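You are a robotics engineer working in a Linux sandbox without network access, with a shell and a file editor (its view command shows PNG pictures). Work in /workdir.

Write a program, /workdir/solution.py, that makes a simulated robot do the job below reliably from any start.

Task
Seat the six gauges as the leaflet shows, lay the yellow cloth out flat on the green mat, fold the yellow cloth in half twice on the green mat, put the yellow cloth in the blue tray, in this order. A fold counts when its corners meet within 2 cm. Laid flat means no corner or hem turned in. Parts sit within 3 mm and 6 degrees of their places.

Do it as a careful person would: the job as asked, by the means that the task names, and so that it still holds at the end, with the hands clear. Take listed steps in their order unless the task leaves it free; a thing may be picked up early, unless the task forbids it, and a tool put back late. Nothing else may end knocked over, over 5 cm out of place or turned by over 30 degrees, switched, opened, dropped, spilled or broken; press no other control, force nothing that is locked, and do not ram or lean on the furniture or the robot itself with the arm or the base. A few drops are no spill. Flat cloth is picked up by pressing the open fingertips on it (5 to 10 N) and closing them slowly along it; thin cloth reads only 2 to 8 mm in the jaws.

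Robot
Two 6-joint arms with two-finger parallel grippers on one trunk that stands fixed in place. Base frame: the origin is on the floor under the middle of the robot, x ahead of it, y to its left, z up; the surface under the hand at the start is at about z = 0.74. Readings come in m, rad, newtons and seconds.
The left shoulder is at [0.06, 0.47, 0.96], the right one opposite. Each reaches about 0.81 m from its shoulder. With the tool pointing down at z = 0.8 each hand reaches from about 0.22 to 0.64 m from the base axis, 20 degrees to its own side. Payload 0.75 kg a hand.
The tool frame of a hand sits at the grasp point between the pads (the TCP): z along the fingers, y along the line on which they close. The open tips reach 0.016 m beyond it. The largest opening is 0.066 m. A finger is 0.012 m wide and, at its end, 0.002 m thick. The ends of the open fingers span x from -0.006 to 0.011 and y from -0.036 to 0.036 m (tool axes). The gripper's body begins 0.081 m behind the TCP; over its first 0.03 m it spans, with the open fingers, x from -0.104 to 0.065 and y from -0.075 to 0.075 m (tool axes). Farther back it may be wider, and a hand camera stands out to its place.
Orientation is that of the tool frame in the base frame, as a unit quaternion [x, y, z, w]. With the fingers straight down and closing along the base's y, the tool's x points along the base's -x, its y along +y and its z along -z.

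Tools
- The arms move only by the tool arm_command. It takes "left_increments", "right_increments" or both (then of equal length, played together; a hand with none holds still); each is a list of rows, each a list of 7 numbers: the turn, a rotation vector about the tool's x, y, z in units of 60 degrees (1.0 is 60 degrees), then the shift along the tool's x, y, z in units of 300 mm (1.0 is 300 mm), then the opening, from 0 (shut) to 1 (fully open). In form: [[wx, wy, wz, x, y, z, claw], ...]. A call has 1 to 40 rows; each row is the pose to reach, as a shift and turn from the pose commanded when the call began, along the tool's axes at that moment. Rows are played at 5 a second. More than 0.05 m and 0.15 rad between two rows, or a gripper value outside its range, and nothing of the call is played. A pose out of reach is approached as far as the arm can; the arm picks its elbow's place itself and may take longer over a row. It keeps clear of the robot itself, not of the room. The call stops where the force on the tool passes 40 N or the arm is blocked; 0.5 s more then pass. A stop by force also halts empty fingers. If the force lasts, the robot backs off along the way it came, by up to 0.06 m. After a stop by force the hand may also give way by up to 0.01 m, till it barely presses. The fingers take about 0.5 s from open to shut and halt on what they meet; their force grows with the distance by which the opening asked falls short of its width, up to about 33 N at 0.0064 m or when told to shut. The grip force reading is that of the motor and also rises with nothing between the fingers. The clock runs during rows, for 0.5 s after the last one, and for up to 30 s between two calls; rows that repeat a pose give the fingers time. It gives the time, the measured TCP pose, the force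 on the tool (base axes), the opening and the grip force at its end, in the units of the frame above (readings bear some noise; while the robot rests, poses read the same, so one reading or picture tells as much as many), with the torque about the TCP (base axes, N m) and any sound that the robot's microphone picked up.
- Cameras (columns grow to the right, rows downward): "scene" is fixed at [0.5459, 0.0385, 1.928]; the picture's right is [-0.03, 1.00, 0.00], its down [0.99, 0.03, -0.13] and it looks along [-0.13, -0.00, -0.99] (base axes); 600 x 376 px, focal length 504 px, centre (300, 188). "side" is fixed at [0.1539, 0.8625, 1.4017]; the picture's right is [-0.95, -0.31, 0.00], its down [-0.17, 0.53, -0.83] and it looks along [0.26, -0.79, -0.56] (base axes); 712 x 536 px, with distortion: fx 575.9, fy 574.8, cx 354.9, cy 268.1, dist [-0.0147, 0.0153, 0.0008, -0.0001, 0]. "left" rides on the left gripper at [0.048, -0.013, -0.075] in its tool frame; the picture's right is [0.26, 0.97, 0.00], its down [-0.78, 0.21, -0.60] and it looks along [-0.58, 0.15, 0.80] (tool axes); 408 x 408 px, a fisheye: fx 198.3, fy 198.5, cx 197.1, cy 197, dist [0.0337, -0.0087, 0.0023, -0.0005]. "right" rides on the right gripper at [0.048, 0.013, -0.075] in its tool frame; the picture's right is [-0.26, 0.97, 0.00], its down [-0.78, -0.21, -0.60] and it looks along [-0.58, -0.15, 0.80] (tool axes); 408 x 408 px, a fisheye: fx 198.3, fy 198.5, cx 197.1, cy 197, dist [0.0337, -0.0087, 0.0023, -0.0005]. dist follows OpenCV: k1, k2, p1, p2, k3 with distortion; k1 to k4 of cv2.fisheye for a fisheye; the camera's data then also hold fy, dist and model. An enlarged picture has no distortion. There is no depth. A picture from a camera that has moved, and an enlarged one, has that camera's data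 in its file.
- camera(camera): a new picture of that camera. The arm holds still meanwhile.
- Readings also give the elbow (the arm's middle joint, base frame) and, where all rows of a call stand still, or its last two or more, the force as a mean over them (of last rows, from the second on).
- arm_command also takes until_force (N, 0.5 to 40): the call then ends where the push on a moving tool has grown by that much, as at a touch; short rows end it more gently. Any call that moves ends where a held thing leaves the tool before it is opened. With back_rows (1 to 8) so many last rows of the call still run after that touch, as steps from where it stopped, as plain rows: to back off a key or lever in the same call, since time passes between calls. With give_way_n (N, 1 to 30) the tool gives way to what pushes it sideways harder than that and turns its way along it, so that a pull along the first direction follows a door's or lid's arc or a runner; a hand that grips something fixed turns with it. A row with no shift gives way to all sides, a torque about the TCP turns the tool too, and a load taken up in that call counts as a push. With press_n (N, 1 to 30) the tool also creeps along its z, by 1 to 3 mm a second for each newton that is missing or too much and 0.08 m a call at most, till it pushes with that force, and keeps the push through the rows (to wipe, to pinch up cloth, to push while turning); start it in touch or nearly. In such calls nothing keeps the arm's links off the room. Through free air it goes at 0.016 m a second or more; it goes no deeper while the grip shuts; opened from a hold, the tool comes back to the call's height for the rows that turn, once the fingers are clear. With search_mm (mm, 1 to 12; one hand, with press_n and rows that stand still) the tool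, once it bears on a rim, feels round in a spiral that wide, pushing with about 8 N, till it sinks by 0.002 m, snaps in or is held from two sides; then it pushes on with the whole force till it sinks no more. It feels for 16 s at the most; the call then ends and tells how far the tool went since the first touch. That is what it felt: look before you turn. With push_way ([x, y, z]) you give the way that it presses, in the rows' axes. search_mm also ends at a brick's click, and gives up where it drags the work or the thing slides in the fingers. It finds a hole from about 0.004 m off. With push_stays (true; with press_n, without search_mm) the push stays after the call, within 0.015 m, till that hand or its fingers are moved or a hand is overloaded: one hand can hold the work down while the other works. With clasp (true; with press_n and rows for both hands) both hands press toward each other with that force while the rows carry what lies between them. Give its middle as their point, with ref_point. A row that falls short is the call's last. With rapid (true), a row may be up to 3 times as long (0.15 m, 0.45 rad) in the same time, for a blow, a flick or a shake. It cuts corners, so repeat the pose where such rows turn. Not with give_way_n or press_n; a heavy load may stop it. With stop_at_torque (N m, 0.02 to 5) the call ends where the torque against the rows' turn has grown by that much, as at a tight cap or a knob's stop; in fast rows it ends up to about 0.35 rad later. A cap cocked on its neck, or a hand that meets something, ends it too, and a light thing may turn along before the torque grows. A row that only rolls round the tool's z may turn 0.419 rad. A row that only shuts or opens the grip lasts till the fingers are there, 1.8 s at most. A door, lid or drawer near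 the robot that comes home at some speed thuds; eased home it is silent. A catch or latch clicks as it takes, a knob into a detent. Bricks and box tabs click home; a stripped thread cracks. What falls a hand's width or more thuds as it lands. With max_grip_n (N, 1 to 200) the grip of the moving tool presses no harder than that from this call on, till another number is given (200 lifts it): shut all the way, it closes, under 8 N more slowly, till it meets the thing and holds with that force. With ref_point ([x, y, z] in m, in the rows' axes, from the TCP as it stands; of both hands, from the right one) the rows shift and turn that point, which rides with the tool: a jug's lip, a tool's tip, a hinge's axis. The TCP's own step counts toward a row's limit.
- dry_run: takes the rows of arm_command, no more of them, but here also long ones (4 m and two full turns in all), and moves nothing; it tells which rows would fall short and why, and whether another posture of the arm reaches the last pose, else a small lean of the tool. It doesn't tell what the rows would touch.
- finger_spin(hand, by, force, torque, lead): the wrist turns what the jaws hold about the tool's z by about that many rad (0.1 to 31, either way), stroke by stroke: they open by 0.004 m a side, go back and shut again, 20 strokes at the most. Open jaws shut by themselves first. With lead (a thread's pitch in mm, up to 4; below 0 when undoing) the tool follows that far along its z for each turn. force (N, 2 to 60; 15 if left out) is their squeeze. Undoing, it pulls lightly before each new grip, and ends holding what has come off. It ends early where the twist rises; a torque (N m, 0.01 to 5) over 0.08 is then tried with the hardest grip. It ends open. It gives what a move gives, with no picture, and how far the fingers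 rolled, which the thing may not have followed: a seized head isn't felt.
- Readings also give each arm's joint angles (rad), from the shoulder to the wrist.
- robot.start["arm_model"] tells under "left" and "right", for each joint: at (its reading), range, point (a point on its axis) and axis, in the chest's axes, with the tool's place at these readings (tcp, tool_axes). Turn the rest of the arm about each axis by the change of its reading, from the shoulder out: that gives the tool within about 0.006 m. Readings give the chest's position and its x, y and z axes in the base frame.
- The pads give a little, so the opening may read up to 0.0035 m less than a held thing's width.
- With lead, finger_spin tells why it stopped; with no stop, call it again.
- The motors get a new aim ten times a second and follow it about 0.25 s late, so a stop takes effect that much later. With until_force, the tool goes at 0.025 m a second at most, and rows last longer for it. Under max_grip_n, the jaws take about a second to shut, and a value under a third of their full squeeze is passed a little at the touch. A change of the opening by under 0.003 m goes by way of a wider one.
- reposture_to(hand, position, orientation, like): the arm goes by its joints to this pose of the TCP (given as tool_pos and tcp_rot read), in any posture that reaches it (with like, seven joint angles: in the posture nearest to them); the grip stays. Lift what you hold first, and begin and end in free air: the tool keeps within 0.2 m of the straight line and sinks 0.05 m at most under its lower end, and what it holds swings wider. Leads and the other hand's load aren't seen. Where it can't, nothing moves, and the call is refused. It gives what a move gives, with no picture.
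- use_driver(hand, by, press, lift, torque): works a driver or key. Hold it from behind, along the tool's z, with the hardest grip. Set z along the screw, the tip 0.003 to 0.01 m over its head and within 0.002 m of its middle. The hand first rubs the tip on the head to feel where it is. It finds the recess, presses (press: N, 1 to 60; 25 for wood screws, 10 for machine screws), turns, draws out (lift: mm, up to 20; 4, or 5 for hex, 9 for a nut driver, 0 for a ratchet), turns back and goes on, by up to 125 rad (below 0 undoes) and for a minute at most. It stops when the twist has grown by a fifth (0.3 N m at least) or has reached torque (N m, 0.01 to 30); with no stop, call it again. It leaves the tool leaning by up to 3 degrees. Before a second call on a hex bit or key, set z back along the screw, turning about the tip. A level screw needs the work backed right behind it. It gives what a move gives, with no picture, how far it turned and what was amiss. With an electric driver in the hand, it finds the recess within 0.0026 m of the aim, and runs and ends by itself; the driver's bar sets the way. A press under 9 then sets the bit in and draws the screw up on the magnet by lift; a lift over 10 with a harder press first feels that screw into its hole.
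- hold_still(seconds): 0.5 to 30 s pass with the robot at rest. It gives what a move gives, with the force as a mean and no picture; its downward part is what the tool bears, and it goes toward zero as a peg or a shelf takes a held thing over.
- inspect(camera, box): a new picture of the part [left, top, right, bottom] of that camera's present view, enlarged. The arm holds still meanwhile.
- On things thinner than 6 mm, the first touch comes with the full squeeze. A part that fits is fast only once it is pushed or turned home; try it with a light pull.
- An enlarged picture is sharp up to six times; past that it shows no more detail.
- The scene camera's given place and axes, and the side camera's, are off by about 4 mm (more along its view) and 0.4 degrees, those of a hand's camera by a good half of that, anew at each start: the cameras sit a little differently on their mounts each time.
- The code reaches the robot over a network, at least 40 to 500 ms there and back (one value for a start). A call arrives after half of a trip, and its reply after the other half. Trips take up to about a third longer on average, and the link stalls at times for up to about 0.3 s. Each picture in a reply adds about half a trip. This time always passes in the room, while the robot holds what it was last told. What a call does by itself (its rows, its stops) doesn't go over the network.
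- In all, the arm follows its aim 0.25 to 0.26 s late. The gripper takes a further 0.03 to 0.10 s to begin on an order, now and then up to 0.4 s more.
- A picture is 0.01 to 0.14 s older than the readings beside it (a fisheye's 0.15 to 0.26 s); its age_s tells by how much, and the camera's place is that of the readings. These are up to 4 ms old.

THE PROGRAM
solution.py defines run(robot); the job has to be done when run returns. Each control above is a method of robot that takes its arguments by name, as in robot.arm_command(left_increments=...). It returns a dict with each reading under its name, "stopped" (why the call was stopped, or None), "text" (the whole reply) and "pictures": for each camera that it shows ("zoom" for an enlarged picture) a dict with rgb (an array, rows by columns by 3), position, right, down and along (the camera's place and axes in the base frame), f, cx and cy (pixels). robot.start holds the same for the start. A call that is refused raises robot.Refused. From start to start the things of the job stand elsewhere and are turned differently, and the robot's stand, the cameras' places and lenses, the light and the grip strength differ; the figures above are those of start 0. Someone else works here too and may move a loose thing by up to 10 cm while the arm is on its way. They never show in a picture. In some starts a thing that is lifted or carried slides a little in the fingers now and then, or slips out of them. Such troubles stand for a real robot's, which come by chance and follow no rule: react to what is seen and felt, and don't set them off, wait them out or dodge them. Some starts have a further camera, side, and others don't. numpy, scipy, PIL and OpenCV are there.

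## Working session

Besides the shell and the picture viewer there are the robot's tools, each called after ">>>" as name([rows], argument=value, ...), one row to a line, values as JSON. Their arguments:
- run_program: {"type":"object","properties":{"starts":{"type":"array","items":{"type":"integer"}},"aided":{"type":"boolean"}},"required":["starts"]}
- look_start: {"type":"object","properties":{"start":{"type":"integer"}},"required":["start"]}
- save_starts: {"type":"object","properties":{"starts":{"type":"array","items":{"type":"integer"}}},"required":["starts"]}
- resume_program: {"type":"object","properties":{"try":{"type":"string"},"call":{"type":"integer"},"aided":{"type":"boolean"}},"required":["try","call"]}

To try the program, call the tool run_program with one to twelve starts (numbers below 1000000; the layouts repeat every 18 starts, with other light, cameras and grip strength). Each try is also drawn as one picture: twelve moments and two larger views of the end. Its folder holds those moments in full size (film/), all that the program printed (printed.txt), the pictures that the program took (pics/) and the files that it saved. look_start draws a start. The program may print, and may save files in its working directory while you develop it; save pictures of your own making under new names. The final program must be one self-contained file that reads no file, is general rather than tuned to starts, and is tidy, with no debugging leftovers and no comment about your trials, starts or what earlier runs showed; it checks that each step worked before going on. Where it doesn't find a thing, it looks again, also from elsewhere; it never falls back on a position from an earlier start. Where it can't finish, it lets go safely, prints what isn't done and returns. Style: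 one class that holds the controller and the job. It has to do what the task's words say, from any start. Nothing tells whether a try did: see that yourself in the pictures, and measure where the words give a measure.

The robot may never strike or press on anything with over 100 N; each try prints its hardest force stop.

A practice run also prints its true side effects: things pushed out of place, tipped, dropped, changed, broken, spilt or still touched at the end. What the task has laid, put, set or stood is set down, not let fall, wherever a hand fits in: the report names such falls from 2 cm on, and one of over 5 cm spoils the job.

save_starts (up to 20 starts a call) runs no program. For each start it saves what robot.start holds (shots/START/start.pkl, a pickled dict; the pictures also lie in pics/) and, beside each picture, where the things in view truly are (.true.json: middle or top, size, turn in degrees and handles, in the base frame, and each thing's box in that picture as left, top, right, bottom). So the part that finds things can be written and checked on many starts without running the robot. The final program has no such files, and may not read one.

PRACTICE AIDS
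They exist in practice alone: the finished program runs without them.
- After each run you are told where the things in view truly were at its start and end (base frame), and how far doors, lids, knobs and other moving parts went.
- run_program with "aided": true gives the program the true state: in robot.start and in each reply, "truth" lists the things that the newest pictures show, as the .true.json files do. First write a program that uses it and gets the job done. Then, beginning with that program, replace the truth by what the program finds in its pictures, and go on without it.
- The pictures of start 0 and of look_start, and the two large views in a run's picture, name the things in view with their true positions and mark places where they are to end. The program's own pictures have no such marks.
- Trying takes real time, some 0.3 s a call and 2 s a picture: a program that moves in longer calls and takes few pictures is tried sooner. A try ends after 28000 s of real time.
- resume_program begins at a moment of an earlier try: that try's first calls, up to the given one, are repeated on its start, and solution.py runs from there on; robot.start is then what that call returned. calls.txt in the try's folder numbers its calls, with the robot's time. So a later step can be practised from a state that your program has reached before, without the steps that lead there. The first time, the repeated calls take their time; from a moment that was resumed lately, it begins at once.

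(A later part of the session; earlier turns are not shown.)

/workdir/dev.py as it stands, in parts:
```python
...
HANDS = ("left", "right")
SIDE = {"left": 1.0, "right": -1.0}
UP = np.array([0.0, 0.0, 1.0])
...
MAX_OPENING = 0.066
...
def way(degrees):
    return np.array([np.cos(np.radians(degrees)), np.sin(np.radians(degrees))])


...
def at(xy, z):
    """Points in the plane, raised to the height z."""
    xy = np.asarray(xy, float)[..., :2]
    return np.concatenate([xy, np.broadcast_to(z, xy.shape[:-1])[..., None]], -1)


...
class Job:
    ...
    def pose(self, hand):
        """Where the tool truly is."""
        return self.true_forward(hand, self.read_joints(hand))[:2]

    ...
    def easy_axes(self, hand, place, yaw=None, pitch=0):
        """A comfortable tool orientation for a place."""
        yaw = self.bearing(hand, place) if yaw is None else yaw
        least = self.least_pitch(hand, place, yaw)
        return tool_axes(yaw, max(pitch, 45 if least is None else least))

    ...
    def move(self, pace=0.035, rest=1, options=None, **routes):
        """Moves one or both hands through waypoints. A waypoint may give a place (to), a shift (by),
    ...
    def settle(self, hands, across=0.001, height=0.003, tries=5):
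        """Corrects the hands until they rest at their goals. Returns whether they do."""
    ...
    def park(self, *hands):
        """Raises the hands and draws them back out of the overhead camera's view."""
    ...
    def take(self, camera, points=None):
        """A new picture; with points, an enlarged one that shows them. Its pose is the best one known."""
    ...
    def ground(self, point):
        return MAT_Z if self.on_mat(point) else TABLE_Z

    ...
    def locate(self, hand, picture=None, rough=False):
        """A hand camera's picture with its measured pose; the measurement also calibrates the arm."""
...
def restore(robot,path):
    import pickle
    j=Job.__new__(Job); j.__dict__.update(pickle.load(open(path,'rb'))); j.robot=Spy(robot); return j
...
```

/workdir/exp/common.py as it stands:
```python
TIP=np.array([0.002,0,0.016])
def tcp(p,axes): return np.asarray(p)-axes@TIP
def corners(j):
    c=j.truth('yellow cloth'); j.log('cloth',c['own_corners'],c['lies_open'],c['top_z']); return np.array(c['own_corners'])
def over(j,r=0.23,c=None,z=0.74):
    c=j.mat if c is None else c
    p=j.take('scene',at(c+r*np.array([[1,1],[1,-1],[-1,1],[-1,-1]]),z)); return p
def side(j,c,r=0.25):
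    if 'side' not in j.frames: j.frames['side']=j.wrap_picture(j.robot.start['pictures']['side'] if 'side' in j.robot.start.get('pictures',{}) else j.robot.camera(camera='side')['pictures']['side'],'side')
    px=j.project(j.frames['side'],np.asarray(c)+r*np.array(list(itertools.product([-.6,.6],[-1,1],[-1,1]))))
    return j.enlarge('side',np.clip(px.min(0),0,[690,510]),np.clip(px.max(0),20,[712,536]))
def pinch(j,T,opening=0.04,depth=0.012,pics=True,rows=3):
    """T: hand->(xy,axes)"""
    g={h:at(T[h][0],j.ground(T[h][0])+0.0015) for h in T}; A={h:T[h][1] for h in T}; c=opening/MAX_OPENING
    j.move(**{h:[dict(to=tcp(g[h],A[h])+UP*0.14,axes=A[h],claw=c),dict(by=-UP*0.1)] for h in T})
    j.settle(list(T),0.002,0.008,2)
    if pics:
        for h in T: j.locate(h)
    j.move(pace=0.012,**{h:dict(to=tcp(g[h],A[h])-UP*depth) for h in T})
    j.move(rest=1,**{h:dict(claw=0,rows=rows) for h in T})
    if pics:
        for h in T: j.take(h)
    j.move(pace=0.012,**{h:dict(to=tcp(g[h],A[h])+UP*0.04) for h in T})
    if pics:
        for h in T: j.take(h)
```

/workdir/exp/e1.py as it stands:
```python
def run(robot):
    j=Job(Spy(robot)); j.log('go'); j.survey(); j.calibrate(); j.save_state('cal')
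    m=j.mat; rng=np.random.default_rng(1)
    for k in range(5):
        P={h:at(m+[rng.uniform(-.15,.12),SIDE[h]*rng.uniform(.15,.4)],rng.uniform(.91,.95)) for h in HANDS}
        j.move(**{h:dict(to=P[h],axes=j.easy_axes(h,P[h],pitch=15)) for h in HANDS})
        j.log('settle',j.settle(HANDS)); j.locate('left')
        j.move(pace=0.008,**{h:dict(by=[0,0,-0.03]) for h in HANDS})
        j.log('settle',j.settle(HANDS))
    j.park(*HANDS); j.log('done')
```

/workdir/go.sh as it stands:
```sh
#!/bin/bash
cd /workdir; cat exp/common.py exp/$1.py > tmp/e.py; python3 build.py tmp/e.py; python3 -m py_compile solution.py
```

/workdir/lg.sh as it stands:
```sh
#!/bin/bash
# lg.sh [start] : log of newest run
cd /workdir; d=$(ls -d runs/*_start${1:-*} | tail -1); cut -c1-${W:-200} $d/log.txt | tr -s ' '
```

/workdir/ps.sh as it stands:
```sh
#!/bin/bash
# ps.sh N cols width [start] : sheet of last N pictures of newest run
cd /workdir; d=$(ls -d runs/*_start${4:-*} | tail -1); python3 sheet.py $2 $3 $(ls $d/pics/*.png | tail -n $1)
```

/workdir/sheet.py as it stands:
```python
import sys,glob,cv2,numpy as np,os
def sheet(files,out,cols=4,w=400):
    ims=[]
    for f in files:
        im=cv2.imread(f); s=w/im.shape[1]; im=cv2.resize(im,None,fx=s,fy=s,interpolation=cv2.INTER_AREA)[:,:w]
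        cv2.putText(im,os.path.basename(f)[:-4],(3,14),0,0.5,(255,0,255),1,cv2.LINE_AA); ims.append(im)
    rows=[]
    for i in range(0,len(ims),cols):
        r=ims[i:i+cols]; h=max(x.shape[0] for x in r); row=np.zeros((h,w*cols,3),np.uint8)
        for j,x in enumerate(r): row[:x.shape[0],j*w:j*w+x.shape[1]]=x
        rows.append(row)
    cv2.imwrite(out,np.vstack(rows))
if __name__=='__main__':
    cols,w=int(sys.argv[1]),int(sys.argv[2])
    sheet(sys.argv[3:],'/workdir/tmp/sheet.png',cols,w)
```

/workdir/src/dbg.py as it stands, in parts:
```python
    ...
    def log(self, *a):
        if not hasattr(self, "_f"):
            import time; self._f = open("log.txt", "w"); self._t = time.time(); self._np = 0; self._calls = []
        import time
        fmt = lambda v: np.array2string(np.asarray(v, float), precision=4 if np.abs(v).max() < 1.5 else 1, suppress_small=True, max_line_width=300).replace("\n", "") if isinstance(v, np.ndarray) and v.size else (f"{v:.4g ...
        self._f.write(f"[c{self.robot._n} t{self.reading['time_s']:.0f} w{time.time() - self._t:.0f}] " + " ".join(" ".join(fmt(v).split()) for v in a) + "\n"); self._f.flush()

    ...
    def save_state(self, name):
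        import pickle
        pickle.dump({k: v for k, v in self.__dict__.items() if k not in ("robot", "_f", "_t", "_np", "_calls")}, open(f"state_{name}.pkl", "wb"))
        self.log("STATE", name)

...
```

```bash
cd /workdir && cat > tmp/fitk.py <<'E'
import pickle,numpy as np,glob
def load(p):
    o=[];f=open(p,'rb')
    try:
        while 1:o.append(pickle.load(f))
    except EOFError: return o
for s in (0,4):
  D=load(f'runs/011_start{s}/calls.pkl')
  for h in('left','right'):
    R=[d for d in D if d['h']==h][2:]
    tau=np.array([d['J'].T@np.r_[d['F'],d['T']] for d in R]); e=np.array([d['aim']-d['q'] for d in R]); g=np.array([-d['J'][2] for d in R])
    print(s,h)
    for j in range(6):
        X=np.c_[np.ones(len(R)),tau[:,j],g[:,j]]
        w=np.linalg.lstsq(X,e[:,j],rcond=None)[0]
        print('  j',j,(w*1e3).round(1),'sd',(1e3*(e[:,j]-X@w)).std().round(2),'raw',(1e3*e[:,j]).std().round(1),'tau',tau[:,j].std().round(2))
E
python3 tmp/fitk.py
```

```text
0 left
  j 0 [ 0.9 -4.   0. ] sd 2.91 raw 3.5 tau 0.48
  j 1 [-38.5   2.5  68.3] sd 16.06 raw 17.0 tau 1.52
  j 2 [-0.5 -1.7 -5.1] sd 5.03 raw 9.3 tau 4.73
  j 3 [-4.3 -2.1 -3.5] sd 3.05 raw 3.1 tau 0.19
  j 4 [  3.4   0.6 -35.9] sd 4.76 raw 5.1 tau 3.03
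  j 5 [ 2.700000e+00 -3.020000e+01  1.100758e+05] sd 4.96 raw 5.2 tau 0.05
0 right
  j 0 [ 0.5 -3.2  0. ] sd 3.4 raw 3.9 tau 0.57
  j 1 [  0.1   2.3 -18.1] sd 17.55 raw 17.9 tau 1.51
  j 2 [  3.1  -1.3 -12. ] sd 5.5 raw 8.8 tau 5.38
  j 3 [-5.3 -4.1 24.2] sd 3.66 raw 3.8 tau 0.21
  j 4 [  0.9   0.1 -39.9] sd 5.52 raw 5.7 tau 3.26
  j 5 [ 3.100000e+00 -5.430000e+01  1.022624e+05] sd 4.26 raw 5.4 tau 0.06
4 left
  j 0 [ 1.  -1.1  0. ] sd 3.08 raw 3.2 tau 0.83
  j 1 [-52.8   4.5  66.6] sd 17.08 raw 19.1 tau 1.58
  j 2 [ 10.3  -1.2 -18.8] sd 8.62 raw 10.8 tau 5.34
  j 3 [ -6.4  -3.4 -11.9] sd 4.16 raw 4.2 tau 0.18
  j 4 [ -1.6   0.3 -30.1] sd 6.42 raw 6.6 tau 3.78
  j 5 [ 1.70000e+00 -3.60000e+00  5.23471e+04] sd 4.53 raw 4.5 tau 0.03
4 right
  j 0 [ 1.3 -2.5  0. ] sd 3.44 raw 3.8 tau 0.68
  j 1 [-52.4   1.7  83.6] sd 17.4 raw 18.5 tau 1.78
  j 2 [-19.2  -1.2  50.8] sd 6.57 raw 9.0 tau 5.33
  j 3 [-9.3 -1.9 16. ] sd 3.97 raw 4.0 tau 0.2
  j 4 [   4.2    0.2 -104.2] sd 6.22 raw 6.8 tau 3.63
  j 5 [ 3.4000e+00 -1.7500e+01  5.2478e+03] sd 6.15 raw 6.2 tau 0.05
```

```bash
cd /workdir && grep -n "press_n" -B8 -A6 exp/e1.py | head -60; grep -n "press_n" runs/008_start4/log.txt runs/007_start4/log.txt | cut -c1-400
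```

```text
(no output)
```

```bash
cd /workdir && grep -l "press_n" runs/*/solution.py; grep -n "press_n" -B7 -A6 runs/005_start4/solution.py | cut -c1-260 | tail -40; cut -c1-300 runs/005_start4/out.txt | tail -25
```

```text
runs/003_start0/solution.py
start | [-5.6  2.7  0.6] q [ -5 -17  27  14   1  -4] lag [  5  17 -27 -14  -1   4] F [-19   6   2] | [-2.4  0.9 -1. ] q [3 1 0 6 8 3] lag [-3 -1  0 -6 -8 -3] F [9 7 0]
3s | [-4.9  2.8  0.9] q [ -5 -18  28  13  -4  -5] lag [  5  18 -28 -13   4   5] F [-13   4   1] | [-3.1  0.4 -1.1] q [ 3 -1  4  6  7  3] lag [-3  1 -4 -6 -7 -3] F [7 5 0]
 +5 | [-5.8 -0.3 -1.6] q [  0 -12  25  15  -2  -2] lag [  5  17 -20 -10   7   7] F [-10   4   2] | [-3.7  1.1 -1.6] q [ 1  0  4 21  7 -4] lag [  4   5   1 -16  -2   9] F [7 3 2]
+10 | [-8.7 -2.8 -4.9] q [ 5 -8 26 17  4  4] lag [  5  18 -16  -7   6   6] F [-5  3  2] | [-6.4  2.5 -2.7] q [ 9 -1  8 14  8 12] lag [ 1 11  2 -4  2 -2] F [4 3 3]
+15 | [-11.1  -6.3  -9.8] q [10  0 28 25  3  3] lag [  5  15 -13 -10  12  12] F [1 0 4] | [-9.4  2.4 -5. ] q [10  0 15 24  7  8] lag [ 5 15  0 -9  8  7] F [3 1 4]
+20 | [-15.2  -9.2 -16.3] q [16 11 25 27 16 12] lag [ 4  9 -5 -7  4  8] F [-4  2  3] | [-13.5   2.7  -7.9] q [14  2 20 28 16 12] lag [ 6 18  0 -8  4  8] F [ 0 -1  4]
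+25 | [-19.6 -11.8 -21.3] q [21 18 27 34 27 16] lag [ 4  7 -2 -9 -2  9] F [-15   8   0] | [-16.8   3.1 -11.1] q [16  8 22 39 23 12] lag [  9  17   3 -14   2  13] F [2 0 5]
+30 | [-23.2 -15.  -24.5] q [26 19 34 41 27 22] lag [  4  11  -4 -11   3   8] F [ 4 -2  5] | [-21.9   4.6 -14.8] q [27 12 29 37 26 27] lag [ 3 18  1 -7  4  3] F [1 0 4]
+25 | [-22.3 -14.9 -24. ] q [26 20 31 41 27 19] lag [ -1   5  -6 -16  -2   6] F [-21   8   0] | [-22.3   4.4 -15.3] q [26 12 29 40 27 15] lag [ -1  13  -4 -15  -2  10] F [-5 -1  2]
+20 | [-19.2 -12.  -23.1] q [22 21 28 31 21 20] lag [ -2  -1  -8 -11  -1   0] F [-8  2  1] | [-21.3   2.6 -15.2] q [23 12 30 32 26 15] lag [ -3   8 -10 -12  -6   5] F [-9 -3 -2]
+15 | [-14.4 -10.3 -19.2] q [19 23 12 22 24 19] lag [-4 -8  3 -7 -9 -4] F [-7  3  2] | [-17.9   2.  -14.2] q [19 13 26 25 20 18] lag [ -4   2 -11 -10  -5  -3] F [-8 -3 -1]
+10 | [-10.9  -6.6 -17.2] q [11 22  9 21 19 10] lag [ -1 -12   1 -11  -9   0] F [-12   5  -1] | [-13.9   2.1 -11.6] q [16 12 20 18 14 13] lag [ -6  -2 -10  -8  -4  -3] F [-2  0 -3]
 +5 | [ -8.8  -3.7 -16.8] q [ 6 22  9 16 14  7] lag [ -1 -17  -4 -11  -9  -2] F [-11   3  -2] | [-10.7   1.  -10.2] q [10 12 16 19 11  4] lag [ -5  -7 -11 -14  -6   1] F [-5 -1 -4]
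 +0 | [ -3.4  -1.4 -13.1] q [ 0 23 -3 16  9 -2] lag [  0 -23   3 -16  -9   2] F [ 0  0 -2] | [-6.4 -0.6 -8.1] q [ 3 11 10 11  6  1] lag [ -3 -11 -10 -11  -6  -1] F [-2  0 -7]
 -5 | [ -0.5   2.3 -11.8] q [ -7  23  -5  12   4 -10] lag [  2 -28   0 -17  -9   5] F [-1  0 -3] | [-2.3 -1.5 -6.1] q [ -3  12   3   9   3 -13] lag [ -2 -17  -8 -14  -8   8] F [-2  0 -6]
-10 | [ 2.6  4.5 -9.5] q [ -8  23 -12   0   2  -8] lag [ -2 -33   2 -10 -12  -2] F [-6  1 -6] | [ 1.3 -1.1 -3.2] q [ -6  10  -2   8  -4 -16] lag [ -4 -20  -8 -18  -6   6] F [-1  0 -9]
-15 | [ 6.7  8.4 -7.5] q [-16  22 -14  -2  -9 -15] lag [  1 -37  -1 -13  -6   0] F [ 5 -2 -5] | [ 5.3 -2.7  0.9] q [-10   2  -3  -6 -14 -17] lag [ -5 -17 -12  -9  -1   2] F [-2  1 -9]
-20 | [ 8.3 10.2 -6.3] q [-18  21 -15  -9 -11 -18] lag [ -2 -41  -5 -11  -9  -2] F [ 1  0 -7] | [ 8.5 -3.4  4.8] q [-15  -3  -9  -7 -13 -19] lag [ -5 -17 -11 -13  -7  -1] F [-1  0 -8]
-25 | [11.6 13.4 -1.1] q [-25  14 -17 -11 -16 -24] lag [  0 -39  -8 -14  -9  -1] F [ 1 -1 -7] | [12.7 -5.1  8.7] q [-24  -8 -14  -5 -17 -34] lag [ -1 -17 -11 -20  -8   9] F [ 0  1 -8]
-30 | [16.3 16.7  6.1] q [-31   7 -25 -14 -22 -38] lag [  1 -37  -5 -16  -8   8] F [ 2 -2 -7] | [16.5 -6.  11.9] q [-26 -12 -16 -21 -27 -28] lag [ -4 -18 -14  -9  -3  -2] F [ 0  1 -7]
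3s | [17.5 16.7  8.5] q [-33   6 -30 -12 -20 -41] lag [  3 -36   0 -18 -10  11] F [ 5 -3 -5] | [18.1 -5.3 13.9] q [-26 -13 -21 -24 -27 -26] lag [ -4 -17  -9  -6  -3  -4] F [ 2  1 -7]
```

```bash
cd /workdir && python3 - <<'E'
s=open('exp/common.py').read()
s=s[:s.index('def pinch')]
s+='''
def pinch(j,h,xy,axes,opening=0.03,force=6,pics=False,rows=6,lift=0.03,z=None,approach=True):
    g=at(xy,j.ground(xy) if z is None else z); c=opening/MAX_OPENING
    if approach: j.move(**{h:[dict(to=tcp(g,axes)+UP*0.14,axes=axes,claw=c),dict(by=-UP*0.11)]})
    j.settle([h],0.002,0.008,2)
    p=j.locate(h)
    j.move(pace=0.012,**{h:dict(to=tcp(g,axes)+UP*0.005)})
    j.move(rest=1,options=dict(press_n=force,push_way=(-UP@axes).tolist()),**{h:[dict(rows=5),dict(claw=0,rows=rows)]})
    if pics: j.take(h)
    j.move(pace=0.012,**{h:dict(by=UP*lift)})
    dz=j.pose(h)[0][2]-j.goal[h][0][2]; j.aim[h]=(j.aim[h][0]+UP*dz,j.aim[h][1])
    if pics: j.take(h)
def tipgoal(j,h): return j.goal[h][0]+j.goal[h][1]@TIP
'''
open('exp/common.py','w').write(s)
E
cat > exp/e5.py <<'E'
def run(robot):
    j=restore(robot,'/workdir/runs/010_start0/state_laid.pkl'); m=j.mat; j.log('go')
    over(j); k=corners(j)
    pl=k[1,:2]+0.02*way(225); pr=k[2,:2]+0.02*way(175)
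    pinch(j,'left',pl,j.easy_axes('left',at(pl,0.76),pitch=25),pics=True)
    pinch(j,'right',pr,j.easy_axes('right',at(pr,0.76),pitch=25),pics=True)
    corners(j)
    j.save_state('two')
    c=at([m[0]-0.02,m[1]],1.08)
    def both(c,d,pitch=0,**kw):
        return {h:dict(to=tcp(c+[0,SIDE[h]*d/2,0],j.easy_axes(h,c+[0,SIDE[h]*d/2,0],pitch=pitch)),axes=j.easy_axes(h,c+[0,SIDE[h]*d/2,0],pitch=pitch)) for h in HANDS}
    j.move(pace=0.02,**both(c-UP*0.15,0.2,30)); j.move(pace=0.02,rest=3,**both(c,0.24,45)); side(j,c-UP*0.15); corners(j)
    j.move(pace=0.02,rest=3,**both(c,0.26,45)); side(j,c-UP*0.15); corners(j); j.save_state('up')
E
./go.sh e5
```

```text
(no output)
```

>>> resume_program(try="010_start0", call=38, aided=true)

```text
start 0: the program ran to its end; ended at 98 s after 20 calls; force stops 0; side effects: gauge cloth is still touched; picture: runs/012_start0/film.png
truly, at the start (base frame, m): green plug gauge middle [0.396, 0.455, 0.778], turned 117.0 degrees; orange plug gauge middle [0.449, 0.182, 0.778], turned -88.0 degrees; blue plug gauge middle [0.429, 0.287, 0.778], turned 132.0 degrees; black plug gauge middle [0.367, 0.279, 0.778], turned -102.0 degrees; small ring gauge middle [0.382, 0.208, 0.748], turned -111.0 degrees; large ring gauge middle [0.416, 0.368, 0.75], turned -20.0 degrees; yellow cloth middle [0.371, -0.418, 0.763], its own corners [[0.286, -0.414, 0.754], [0.326, -0.487, 0.742], [0.335, -0.472, 0.775], [0.435, -0.321, 0.741]], 20% lying open; green mat top [0.461, -0.03, 0.743], turned 90.0 degrees; cloth tray top [0.586, -0.365, 0.744], turned -90.0 degrees; gauge stand middle [0.536, 0.305, 0.762], turned -90.0 degrees
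truly, at the end (base frame, m): green plug gauge middle [0.396, 0.455, 0.778], turned 117.0 degrees; orange plug gauge middle [0.449, 0.182, 0.778], turned -88.0 degrees; blue plug gauge middle [0.429, 0.287, 0.778], turned 132.0 degrees; black plug gauge middle [0.367, 0.279, 0.778], turned -102.0 degrees; small ring gauge middle [0.382, 0.208, 0.748], turned -111.0 degrees; large ring gauge middle [0.416, 0.368, 0.75], turned -20.0 degrees; yellow cloth middle [0.425, -0.053, 0.96], its own corners [[0.465, 0.069, 0.811], [0.441, 0.09, 1.071], [0.45, -0.128, 1.066], [0.399, -0.196, 0.834]], 12% lying open; green mat top [0.461, -0.03, 0.743], turned 90.0 degrees; cloth tray top [0.586, -0.365, 0.744], turned -90.0 degrees; gauge stand middle [0.536, 0.305, 0.762], turned -90.0 degrees; blue tray middle [0.586, -0.365, 0.755], turned -90.0 degrees
```

```bash
cd /workdir && W=260 ./lg.sh; ./ps.sh 8 4 380
```

```text
[c0 t64 w0] go
[c1 t64 w1] cloth [[0.418, -0.034, 0.749], [0.501, -0.006, 0.746], [0.452, -0.128, 0.744], [0.346, -0.168, 0.745]] 0.33 0.787
[c2 t69 w3] mv 18 l:[0.484,-0.015,0.788] e[1.1,0.6,-0.1] F[0,1,4] w29.7 g0.0
[c3 t69 w5] locate left 0.34 [-0.1221 -1.0405 0.5431] [-0.0575 -0.1425 0.055 ]
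[c4 t71 w7] mv 4 l:[0.484,-0.017,0.765] e[1.4,-1.3,2.5] F[-6,6,6] w29.7 g0.1
[c5 t75 w15] mv 12 l:[0.486,-0.022,0.764] e[2.8,-6.3,1.4] F[-17,17,11] w1.8 g32.8 {'press_n': 6, 'push_way': [0.48480962024633706, 0.0, 0.8746197071393957]}
[c7 t77 w20] mv 4 l:[0.483,-0.017,0.782] e[0.1,-1.2,-10.7] F[13,-17,-9] w1.8 g32.9
[c9 t81 w28] mv 15 r:[0.427,-0.131,0.786] e[-1.2,-1.6,-2.5] F[4,3,6] w29.7 g0.0
[c10 t81 w31] locate right 0.43 [ 0.0225 -0.3347 0.4308] [-0.0057 -0.1218 0.0631]
[c11 t83 w35] mv 4 r:[0.427,-0.131,0.765] e[-1.3,-1.4,1.2] F[-8,-10,13] w29.7 g0.1
[c12 t87 w45] mv 12 r:[0.43,-0.13,0.764] e[1.2,0.1,1.0] F[-5,-6,13] w2.1 g33.5 {'press_n': 6, 'push_way': [0.42261826174069944, 0.0, 0.9063077870366499]}
[c14 t89 w51] mv 4 r:[0.427,-0.133,0.784] e[-1.8,-3.5,-9.5] F[3,2,-11] w2.1 g33.2
[c15 t89 w53] cloth [[0.434, -0.029, 0.751], [0.493, -0.008, 0.762], [0.449, -0.125, 0.751], [0.349, -0.164, 0.746]] 0.33 0.787
[c15 t89 w53] STATE two
[c16 t92 w61] mv 11 l:[0.441,0.07,0.946] e[-1.6,-3.7,1.4] F[12,-16,-3] w1.8 g32.9 r:[0.442,-0.134,0.945] e[-0.4,1.3,0.4] F[-1,1,-11] w2.1 g32.4
[c17 t95 w69] mv 11 l:[0.43,0.086,1.095] e[-9.8,-10.7,2.5] F[2,-14,-8] w2.4 g33.1 r:[0.432,-0.145,1.095] e[-8.0,12.2,2.0] F[5,18,-4] w2.1 g33.0
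[c18 t95 w71] cloth [[0.463, 0.068, 0.81], [0.444, 0.088, 1.073], [0.452, -0.125, 1.069], [0.389, -0.198, 0.839]] 0.12 1.102
[c19 t97 w74] mv 4 l:[0.427,0.089,1.094] e[-13.1,-17.0,1.1] F[15,-32,5] w1.9 g33.1 r:[0.428,-0.146,1.092] e[-11.2,20.5,-0.3] F[14,32,5] w2.1 g33.6
[c20 t97 w76] cloth [[0.464, 0.07, 0.811], [0.441, 0.09, 1.071], [0.45, -0.128, 1.066], [0.399, -0.197, 0.835]] 0.12 1.1
[c20 t97 w76] STATE up
```

View /workdir/tmp/sheet.png

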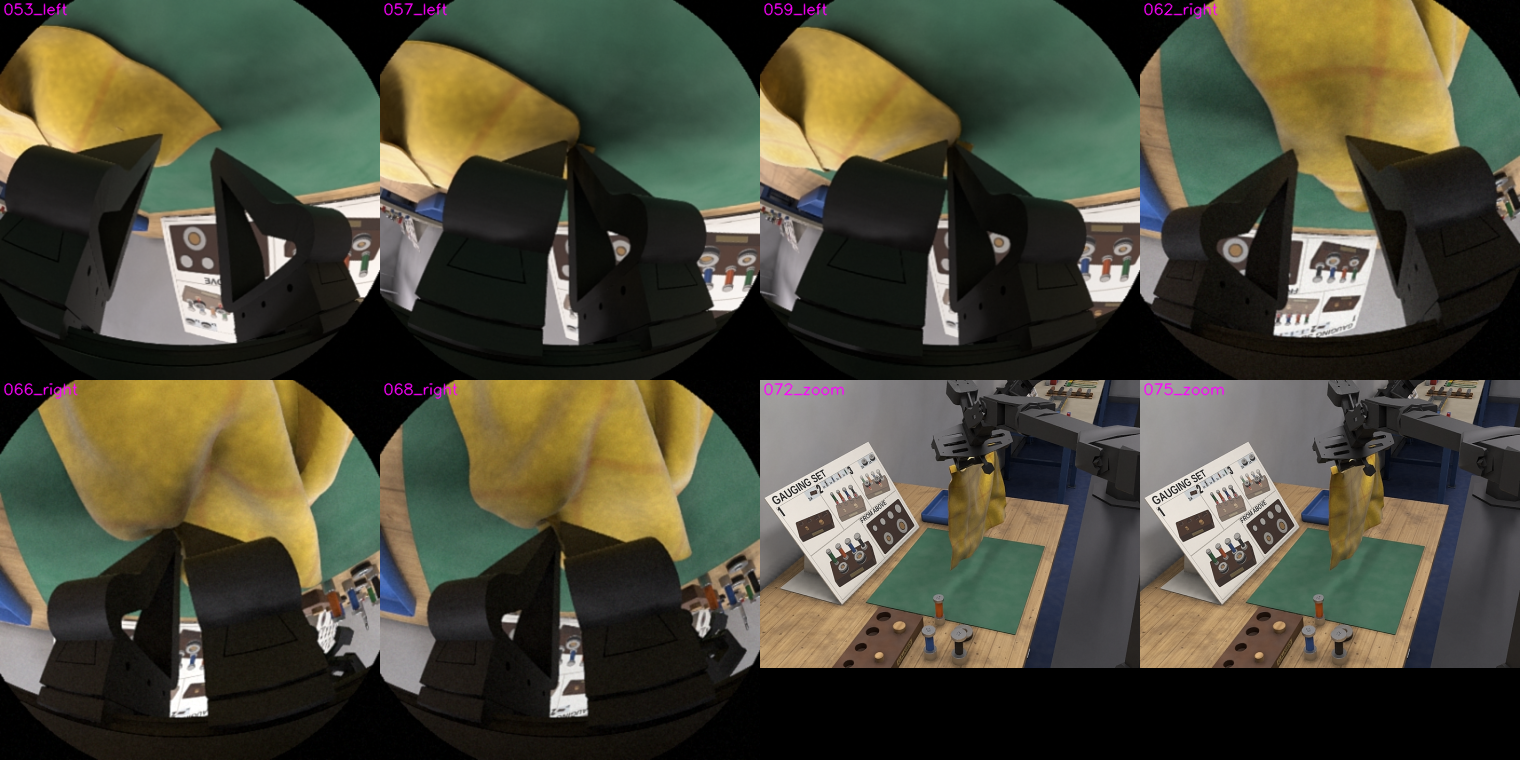

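```bash
cd /workdir && tail -2 runs/012_start0/calls.txt; cat >> exp/common.py <<'E'
def both(j,c,d,pitch=0,yaw=None):
    R={}
    for h in HANDS:
        p=np.asarray(c,float)+[0,SIDE[h]*d/2,0]; A=j.easy_axes(h,p+UP*0.016,None if yaw is None else yaw*SIDE[h],pitch=pitch); R[h]=dict(to=tcp(p,A),axes=A)
    return R
def chain(L): return {h:[l[h] for l in L] for h in L[0]}
E
cat > exp/e6.py <<'E'
def run(robot):
    j=restore(robot,'/workdir/runs/012_start0/state_up.pkl'); m=j.mat; j.log('go')
    d=0.215
    j.move(pace=0.02,rest=4,**both(j,at(m+[0.14,0],1.04),d,45)); side(j,at(m+[0.1,0],0.9),0.2); corners(j)
    j.move(pace=0.02,rest=1,**chain([both(j,at(m+[0.125,0],0.98),d,45),both(j,at(m+[0.05,0],0.89),d,30)])); side(j,at(m+[0.0,0],0.8),0.2); corners(j)
    j.move(pace=0.02,rest=1,**chain([both(j,at(m+[-0.06,0],0.80),d,10),both(j,at(m+[-0.15,0],0.755),d,0,0)])); side(j,at(m+[0.0,0],0.8),0.2); corners(j)
    j.move(**{h:dict(claw=0.6) for h in HANDS}); j.move(**{h:dict(by=UP*0.06) for h in HANDS}); j.park(*HANDS); over(j); corners(j); j.save_state('lay1')
E
./go.sh e6
```

```text
57 97.3 s arm_command
58 97.6 s inspect
```

>>> resume_program(try="012_start0", call=58, aided=true)

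```text
start 0: the program ran to its end; ended at 116 s after 10 calls; force stops 0; side effects: none; picture: runs/013_start0/film.png
truly, at the start (base frame, m): green plug gauge middle [0.396, 0.455, 0.778], turned 117.0 degrees; orange plug gauge middle [0.449, 0.182, 0.778], turned -88.0 degrees; blue plug gauge middle [0.429, 0.287, 0.778], turned 132.0 degrees; black plug gauge middle [0.367, 0.279, 0.778], turned -102.0 degrees; small ring gauge middle [0.382, 0.208, 0.748], turned -111.0 degrees; large ring gauge middle [0.416, 0.368, 0.75], turned -20.0 degrees; yellow cloth middle [0.371, -0.418, 0.763], its own corners [[0.286, -0.414, 0.754], [0.326, -0.487, 0.742], [0.335, -0.472, 0.775], [0.435, -0.321, 0.741]], 20% lying open; green mat top [0.461, -0.03, 0.743], turned 90.0 degrees; cloth tray top [0.586, -0.365, 0.744], turned -90.0 degrees; gauge stand middle [0.536, 0.305, 0.762], turned -90.0 degrees
truly, at the end (base frame, m): green plug gauge middle [0.396, 0.455, 0.778], turned 117.0 degrees; orange plug gauge middle [0.449, 0.182, 0.778], turned -88.0 degrees; blue plug gauge middle [0.429, 0.287, 0.778], turned 132.0 degrees; black plug gauge middle [0.367, 0.279, 0.778], turned -102.0 degrees; small ring gauge middle [0.382, 0.208, 0.748], turned -111.0 degrees; large ring gauge middle [0.416, 0.368, 0.75], turned -20.0 degrees; yellow cloth middle [0.407, -0.057, 0.748], its own corners [[0.586, 0.051, 0.744], [0.308, 0.085, 0.744], [0.275, -0.14, 0.793], [0.511, -0.205, 0.749]], 85% lying open; green mat top [0.461, -0.03, 0.743], turned 90.0 degrees; cloth tray top [0.586, -0.365, 0.744], turned -90.0 degrees
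```

```bash
cd /workdir && W=260 ./lg.sh; ./ps.sh 4 2 600
```

```text
[c0 t97 w0] go
[c1 t101 w8] mv 13 l:[0.594,0.081,1.051] e[-3.3,-3.1,-0.1] F[-16,10,-4] w1.9 g32.9 r:[0.597,-0.141,1.054] e[-2.1,2.6,1.5] F[-21,-12,-8] w2.1 g33.3
[c2 t101 w9] cloth [[0.649, 0.066, 0.772], [0.61, 0.084, 1.029], [0.618, -0.125, 1.028], [0.561, -0.19, 0.797]] 0.14 1.061
[c3 t105 w17] mv 11 l:[0.509,0.077,0.904] e[-3.7,-3.6,-0.8] F[-6,4,2] w1.8 g33.4 r:[0.509,-0.14,0.906] e[-3.3,2.0,1.6] F[-4,-1,3] w2.1 g33.1
[c4 t105 w19] cloth [[0.637, 0.068, 0.744], [0.517, 0.085, 0.878], [0.525, -0.128, 0.871], [0.533, -0.192, 0.749]] 0.37 0.909
[c5 t109 w27] mv 15 l:[0.32,0.075,0.773] e[0.8,-2.3,1.6] F[1,-3,3] w1.6 g32.8 r:[0.32,-0.137,0.777] e[0.6,1.4,6.0] F[3,4,4] w2.1 g34.0
[c6 t109 w28] cloth [[0.587, 0.051, 0.744], [0.308, 0.085, 0.744], [0.323, -0.132, 0.752], [0.511, -0.204, 0.749]] 0.79 0.773
[c7 t111 w32] mv 2 l:[0.32,0.075,0.772] e[0.4,-2.3,1.4] F[-4,7,0] w39.8 g0.0 r:[0.319,-0.138,0.776] e[-0.0,0.1,5.3] F[0,1,4] w40.0 g0.0
[c8 t112 w35] mv 4 l:[0.32,0.075,0.83] e[0.4,-1.7,-1.1] F[2,-3,-7] w39.8 g0.0 r:[0.318,-0.139,0.832] e[-1.2,-1.2,1.4] F[-2,-1,-11] w40.0 g0.1
[c9 t116 w38] mv 12 l:[0.152,0.221,1.059] e[2.0,1.1,-1.0] F[4,-12,4] w39.8 g0.1 r:[0.152,-0.223,1.063] e[2.5,-2.6,2.6] F[6,13,5] w40.0 g0.0
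[c10 t116 w39] cloth [[0.586, 0.051, 0.744], [0.308, 0.085, 0.744], [0.275, -0.14, 0.793], [0.511, -0.205, 0.749]] 0.85 0.793
[c10 t116 w39] STATE lay1
```

View /workdir/tmp/sheet.png

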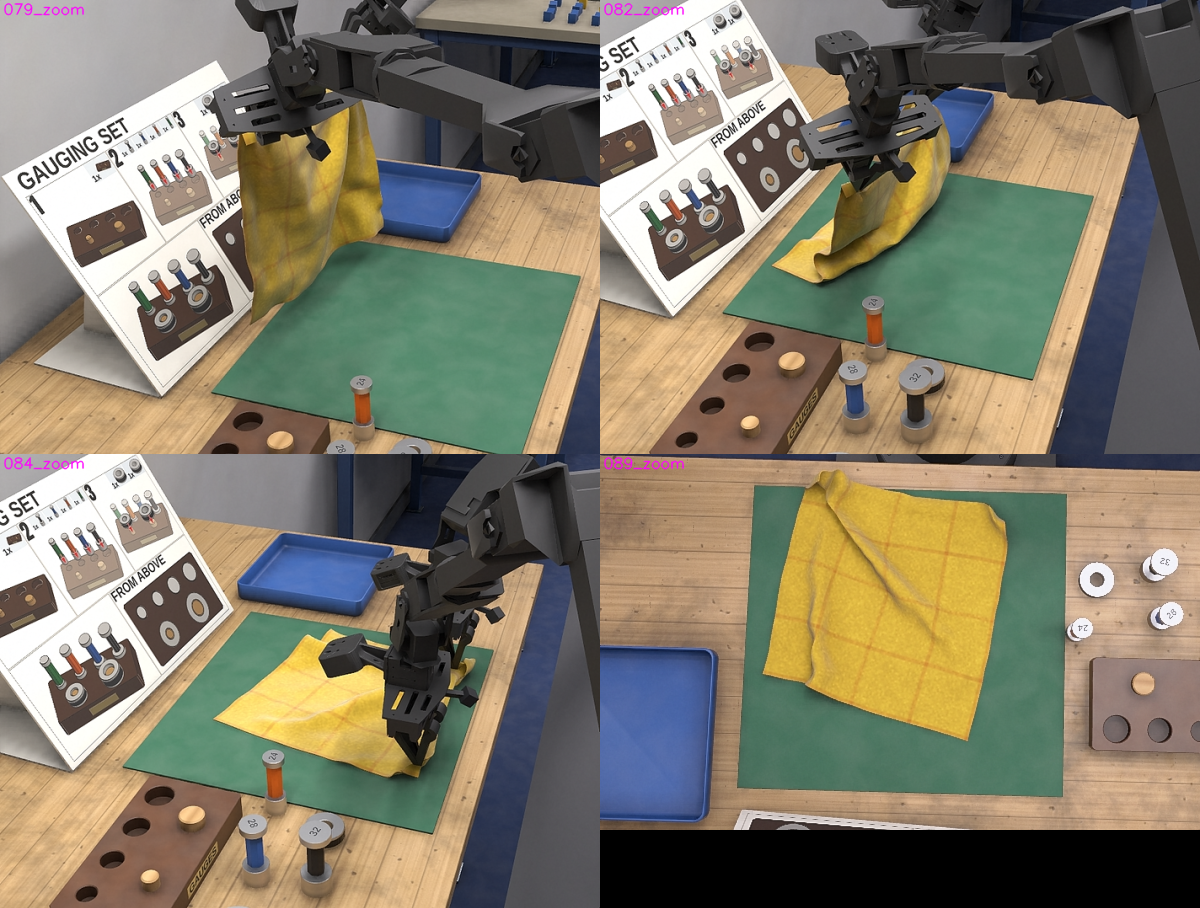

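```bash
cd /workdir && tail -1 runs/013_start0/calls.txt; cat > exp/e7.py <<'E'
def run(robot):
    j=restore(robot,'/workdir/runs/013_start0/state_lay1.pkl'); m=j.mat; j.log('go')
    over(j); k=corners(j)
    pl=k[0,:2]-0.013*way(35); pr=k[3,:2]-0.028*way(-42)
    pinch(j,'left',pl,j.easy_axes('left',at(pl,0.76),-45,pitch=25),opening=0.034); side(j,at(pl,0.76),0.05)
    pinch(j,'right',pr,j.easy_axes('right',at(pr,0.76),45,pitch=25),opening=0.026); side(j,at(pr,0.76),0.05)
    corners(j)
    c=at([m[0]-0.1,m[1]],1.06)
    j.move(pace=0.02,**chain([both(j,at(m,0.9),0.24,30,-40),both(j,c,0.24,40,-40)]))
    for d in (0.25,0.26,0.27,0.28):
        j.move(rest=1,**both(j,c,d,40,-40))
        e=sum(SIDE[h]*(j.goal[h][0]-j.pose(h)[0])[1] for h in HANDS)
        if e>0.014: break
    d-=e; j.log('d',d); side(j,c-UP*0.15,0.2); corners(j); j.save_state('up2')
    j.move(pace=0.02,rest=3,**both(j,at(m+[-0.17,0],1.04),d,40,-40))
    j.move(pace=0.02,rest=1,**chain([both(j,at(m+[-0.16,0],0.98),d,35,-40),both(j,at(m+[-0.09,0],0.89),d,30,-40),both(j,at(m+[0.02,0],0.80),d,30,-40),both(j,at(m+[0.13,0],0.755),d,30,-40)])); side(j,at(m+[0.0,0],0.8),0.2); corners(j)
    j.move(**{h:dict(claw=0.5) for h in HANDS}); j.move(**{h:dict(by=UP*0.06) for h in HANDS}); side(j,at(m+[0.0,0],0.8),0.2); j.park(*HANDS); over(j); corners(j); j.save_state('lay2')
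E
./go.sh e7
```

```text
68 115.9 s inspect
```

>>> resume_program(try="013_start0", call=68, aided=true)

```text
start 0: the program ran to its end; ended at 174 s after 28 calls; force stops 0; side effects: none; picture: runs/014_start0/film.png
truly, at the start (base frame, m): green plug gauge middle [0.396, 0.455, 0.778], turned 117.0 degrees; orange plug gauge middle [0.449, 0.182, 0.778], turned -88.0 degrees; blue plug gauge middle [0.429, 0.287, 0.778], turned 132.0 degrees; black plug gauge middle [0.367, 0.279, 0.778], turned -102.0 degrees; small ring gauge middle [0.382, 0.208, 0.748], turned -111.0 degrees; large ring gauge middle [0.416, 0.368, 0.75], turned -20.0 degrees; yellow cloth middle [0.371, -0.418, 0.763], its own corners [[0.286, -0.414, 0.754], [0.326, -0.487, 0.742], [0.335, -0.472, 0.775], [0.435, -0.321, 0.741]], 20% lying open; green mat top [0.461, -0.03, 0.743], turned 90.0 degrees; cloth tray top [0.586, -0.365, 0.744], turned -90.0 degrees; gauge stand middle [0.536, 0.305, 0.762], turned -90.0 degrees
truly, at the end (base frame, m): green plug gauge middle [0.396, 0.455, 0.778], turned 117.0 degrees; orange plug gauge middle [0.449, 0.182, 0.778], turned -88.0 degrees; blue plug gauge middle [0.429, 0.287, 0.778], turned 132.0 degrees; black plug gauge middle [0.367, 0.279, 0.778], turned -102.0 degrees; small ring gauge middle [0.382, 0.208, 0.748], turned -111.0 degrees; large ring gauge middle [0.416, 0.368, 0.75], turned -20.0 degrees; yellow cloth middle [0.432, -0.149, 0.755], its own corners [[0.375, -0.223, 0.744], [0.339, -0.02, 0.744], [0.368, -0.286, 0.749], [0.608, -0.17, 0.744]], 49% lying open; green mat top [0.461, -0.03, 0.743], turned 90.0 degrees; cloth tray top [0.586, -0.365, 0.744], turned -90.0 degrees
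```

```bash
cd /workdir && W=260 ./lg.sh; python3 sheet.py 3 500 $(ls $(ls -d runs/* | tail -1)/pics/*zoom.png | tail -6)
```

```text
[c0 t116 w0] go
[c1 t116 w1] cloth [[0.586, 0.051, 0.744], [0.308, 0.085, 0.744], [0.275, -0.14, 0.793], [0.511, -0.205, 0.749]] 0.85 0.793
[c2 t121 w3] mv 19 l:[0.571,0.049,0.788] e[1.6,-0.5,0.5] F[2,-2,4] w34.7 g0.0
[c3 t121 w4] locate left 0.37 [-0.2039 0.0731 -0.6301] [-0.0362 0.1377 -0.0119]
[c4 t123 w6] mv 4 l:[0.572,0.047,0.764] e[2.6,-1.7,2.3] F[-12,10,7] w34.7 g0.1
[c5 t128 w14] mv 12 l:[0.575,0.043,0.764] e[5.2,-5.9,1.8] F[-16,13,11] w0.0 g25.5 {'press_n': 6, 'push_way': [0.5877852522924731, 0.0, 0.8090169943749475]}
[c6 t129 w17] mv 4 l:[0.57,0.048,0.779] e[-0.2,-1.5,-12.8] F[14,-12,-9] w0.0 g25.7
[c8 t133 w20] mv 16 r:[0.484,-0.191,0.793] e[-2.4,-1.7,4.7] F[4,3,6] w26.1 g0.0
[c9 t135 w21] mv 2 r:[0.485,-0.19,0.791] e[-1.9,-0.3,2.8] F[-14,-7,6] w26.1 g0.1
[c10 t135 w22] locate right 0.58 [-0.0433 0.4613 0.4261] [-0.0579 0.1407 -0.0098]
[c11 t137 w23] mv 4 r:[0.486,-0.19,0.763] e[-0.8,-0.7,-0.1] F[-14,-9,11] w26.0 g0.1
[c12 t146 w38] mv 12 r:[0.49,-0.189,0.763] e[3.2,0.9,-0.2] F[-8,-5,13] w2.9 g5.4 {'press_n': 6, 'push_way': [0.42261826174069944, 0.0, 0.9063077870366499]}
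[c13 t147 w41] mv 4 r:[0.487,-0.189,0.785] e[0.4,0.4,-8.7] F[3,2,-10] w2.5 g5.0
[c14 t147 w42] cloth [[0.583, 0.05, 0.744], [0.308, 0.085, 0.744], [0.25, -0.15, 0.774], [0.5, -0.192, 0.75]] 0.87 0.774
[c15 t153 w53] mv 20 l:[0.361,0.096,1.076] e[0.3,0.7,2.3] F[1,-1,-9] w0.0 g25.4 r:[0.363,-0.153,1.074] e[2.6,3.1,0.8] F[2,-1,-10] w2.5 g4.7
[c16 t154 w54] mv 2 l:[0.361,0.101,1.076] e[0.8,0.6,2.6] F[8,-14,5] w0.0 g25.6 r:[0.363,-0.158,1.076] e[2.9,3.4,2.6] F[8,11,1] w2.5 g5.1
[c17 t155 w57] mv 2 l:[0.36,0.106,1.076] e[-0.2,0.9,2.9] F[6,-12,2] w0.0 g25.5 r:[0.365,-0.162,1.077] e[4.2,4.3,3.9] F[11,14,4] w2.5 g5.1
[c18 t156 w59] mv 2 l:[0.36,0.11,1.076] e[0.0,-0.0,2.9] F[8,-13,5] w0.0 g26.4 r:[0.364,-0.167,1.075] e[3.5,3.9,1.9] F[9,14,5] w2.5 g5.1
[c19 t157 w60] mv 2 l:[0.36,0.114,1.077] e[-0.7,-0.5,3.4] F[6,-14,5] w0.0 g25.7 r:[0.363,-0.172,1.076] e[2.3,4.3,2.3] F[10,14,5] w2.5 g4.8
[c19 t157 w60] d 0.2752
[c20 t157 w62] cloth [[0.399, -0.23, 0.815], [0.339, -0.017, 0.744], [0.297, -0.228, 0.824], [0.381, -0.172, 1.046]] 0.2 1.072
[c20 t157 w62] STATE up2
[c21 t160 w66] mv 7 l:[0.291,0.113,1.057] e[0.8,-0.0,3.4] F[8,-13,1] w0.0 g26.2 r:[0.292,-0.17,1.058] e[1.3,4.1,4.1] F[10,10,3] w2.5 g5.7
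[c22 t166 w82] mv 25 l:[0.593,0.109,0.77] e[1.0,-1.8,0.4] F[-18,11,4] w0.0 g25.5 r:[0.59,-0.174,0.768] e[-2.2,-1.3,-2.2] F[-19,-10,7] w2.7 g5.3
[c23 t166 w83] cloth [[0.375, -0.223, 0.744], [0.339, -0.02, 0.744], [0.368, -0.286, 0.749], [0.601, -0.175, 0.744]] 0.49 0.802
[c24 t168 w86] mv 2 l:[0.594,0.11,0.77] e[1.3,-1.4,-0.1] F[-16,12,4] w33.0 g0.1 r:[0.591,-0.174,0.768] e[-1.7,-1.5,-2.1] F[-14,-6,5] w32.7 g0.0
[c25 t169 w88] mv 4 l:[0.593,0.109,0.829] e[0.4,-1.6,-0.5] F[-1,0,-9] w33.0 g0.0 r:[0.592,-0.173,0.823] e[-0.1,-0.8,-6.7] F[-2,-1,-9] w32.7 g0.1
[c27 t173 w91] mv 15 l:[0.154,0.219,1.058] e[3.6,-0.5,-1.7] F[4,-12,4] w33.0 g0.1 r:[0.153,-0.213,1.062] e[3.4,7.0,2.4] F[4,11,1] w32.7 g0.2
[c28 t173 w91] cloth [[0.375, -0.223, 0.744], [0.339, -0.02, 0.744], [0.368, -0.286, 0.749], [0.608, -0.17, 0.744]] 0.49 0.801
[c28 t173 w91] STATE lay2
```

View /workdir/tmp/sheet.png

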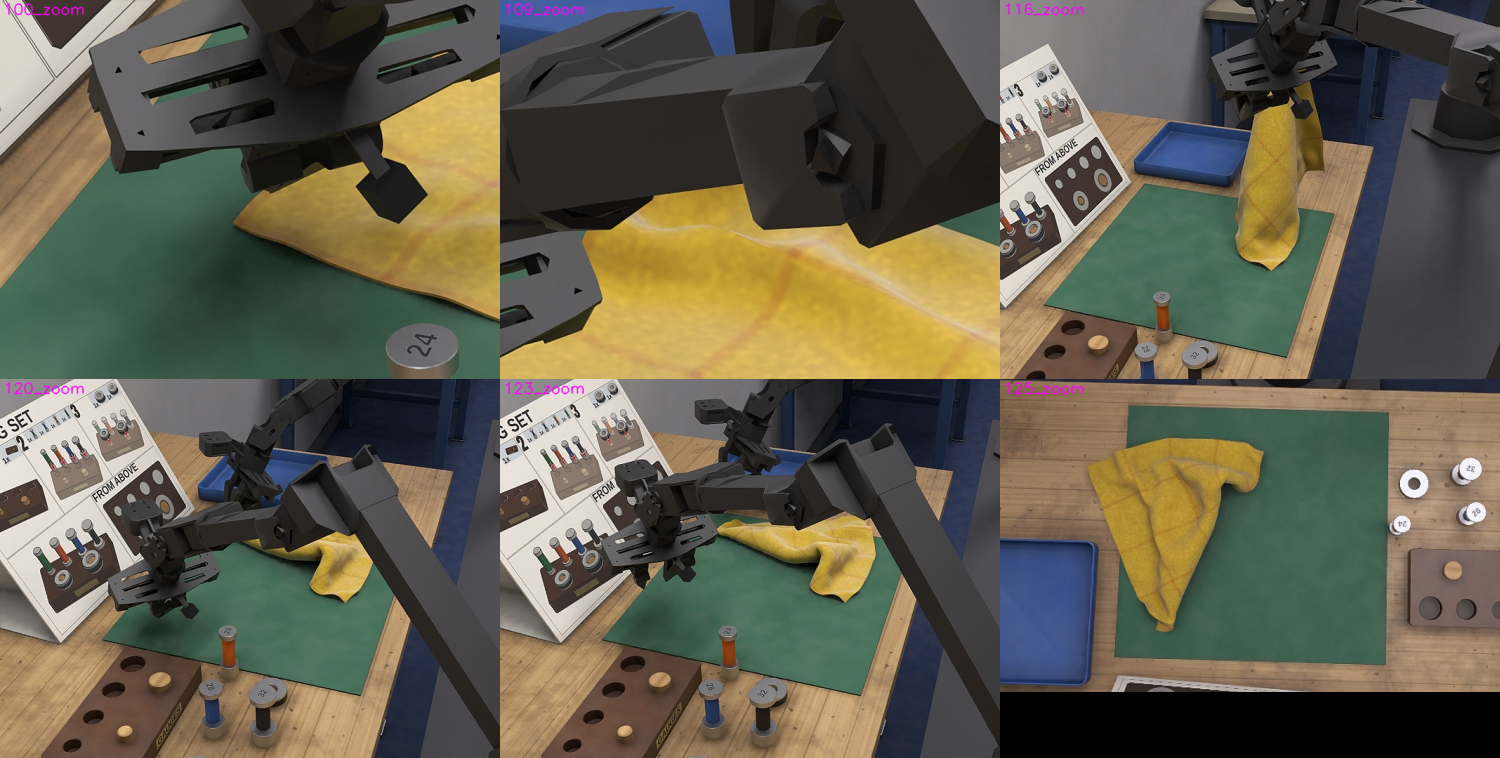

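```bash
cd /workdir && sed -i 's/0.013\*way(35)/0.028*way(35)/; s/opening=0.034); side(j,at(pl,0.76),0.05)/opening=0.026,pics=True)/; s/opening=0.026); side(j,at(pr,0.76),0.05)/opening=0.026,pics=True)/' exp/e7.py && python3 - <<'E'
s=open('/workdir/exp/common.py').read()
s=s.replace("if pics: j.take(h)","if pics: tipzoom(j,h)")
s+='''
def tipzoom(j,h,r=0.035):
    p,A=j.pose(h); return j.take(h,p+(TIP+r*np.array(list(itertools.product([-1,1],[-1.2,1.2],[0]))))@A.T)
'''
open('/workdir/exp/common.py','w').write(s)
E
./go.sh e7
```

```text
(no output)
```

>>> resume_program(try="013_start0", call=68, aided=true)

```text
start 0: the program ran to its end; ended at 179 s after 30 calls; force stops 0; side effects: none; picture: runs/015_start0/film.png
truly, at the start (base frame, m): green plug gauge middle [0.396, 0.455, 0.778], turned 117.0 degrees; orange plug gauge middle [0.449, 0.182, 0.778], turned -88.0 degrees; blue plug gauge middle [0.429, 0.287, 0.778], turned 132.0 degrees; black plug gauge middle [0.367, 0.279, 0.778], turned -102.0 degrees; small ring gauge middle [0.382, 0.208, 0.748], turned -111.0 degrees; large ring gauge middle [0.416, 0.368, 0.75], turned -20.0 degrees; yellow cloth middle [0.371, -0.418, 0.763], its own corners [[0.286, -0.414, 0.754], [0.326, -0.487, 0.742], [0.335, -0.472, 0.775], [0.435, -0.321, 0.741]], 20% lying open; green mat top [0.461, -0.03, 0.743], turned 90.0 degrees; cloth tray top [0.586, -0.365, 0.744], turned -90.0 degrees; gauge stand middle [0.536, 0.305, 0.762], turned -90.0 degrees
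truly, at the end (base frame, m): green plug gauge middle [0.396, 0.455, 0.778], turned 117.0 degrees; orange plug gauge middle [0.449, 0.182, 0.778], turned -88.0 degrees; blue plug gauge middle [0.429, 0.287, 0.778], turned 132.0 degrees; black plug gauge middle [0.367, 0.279, 0.778], turned -102.0 degrees; small ring gauge middle [0.382, 0.208, 0.748], turned -111.0 degrees; large ring gauge middle [0.416, 0.368, 0.75], turned -20.0 degrees; yellow cloth middle [0.43, -0.148, 0.757], its own corners [[0.368, -0.171, 0.754], [0.351, -0.025, 0.744], [0.373, -0.267, 0.741], [0.584, -0.165, 0.744]], 43% lying open; green mat top [0.461, -0.03, 0.743], turned 90.0 degrees; cloth tray top [0.586, -0.365, 0.744], turned -90.0 degrees
```

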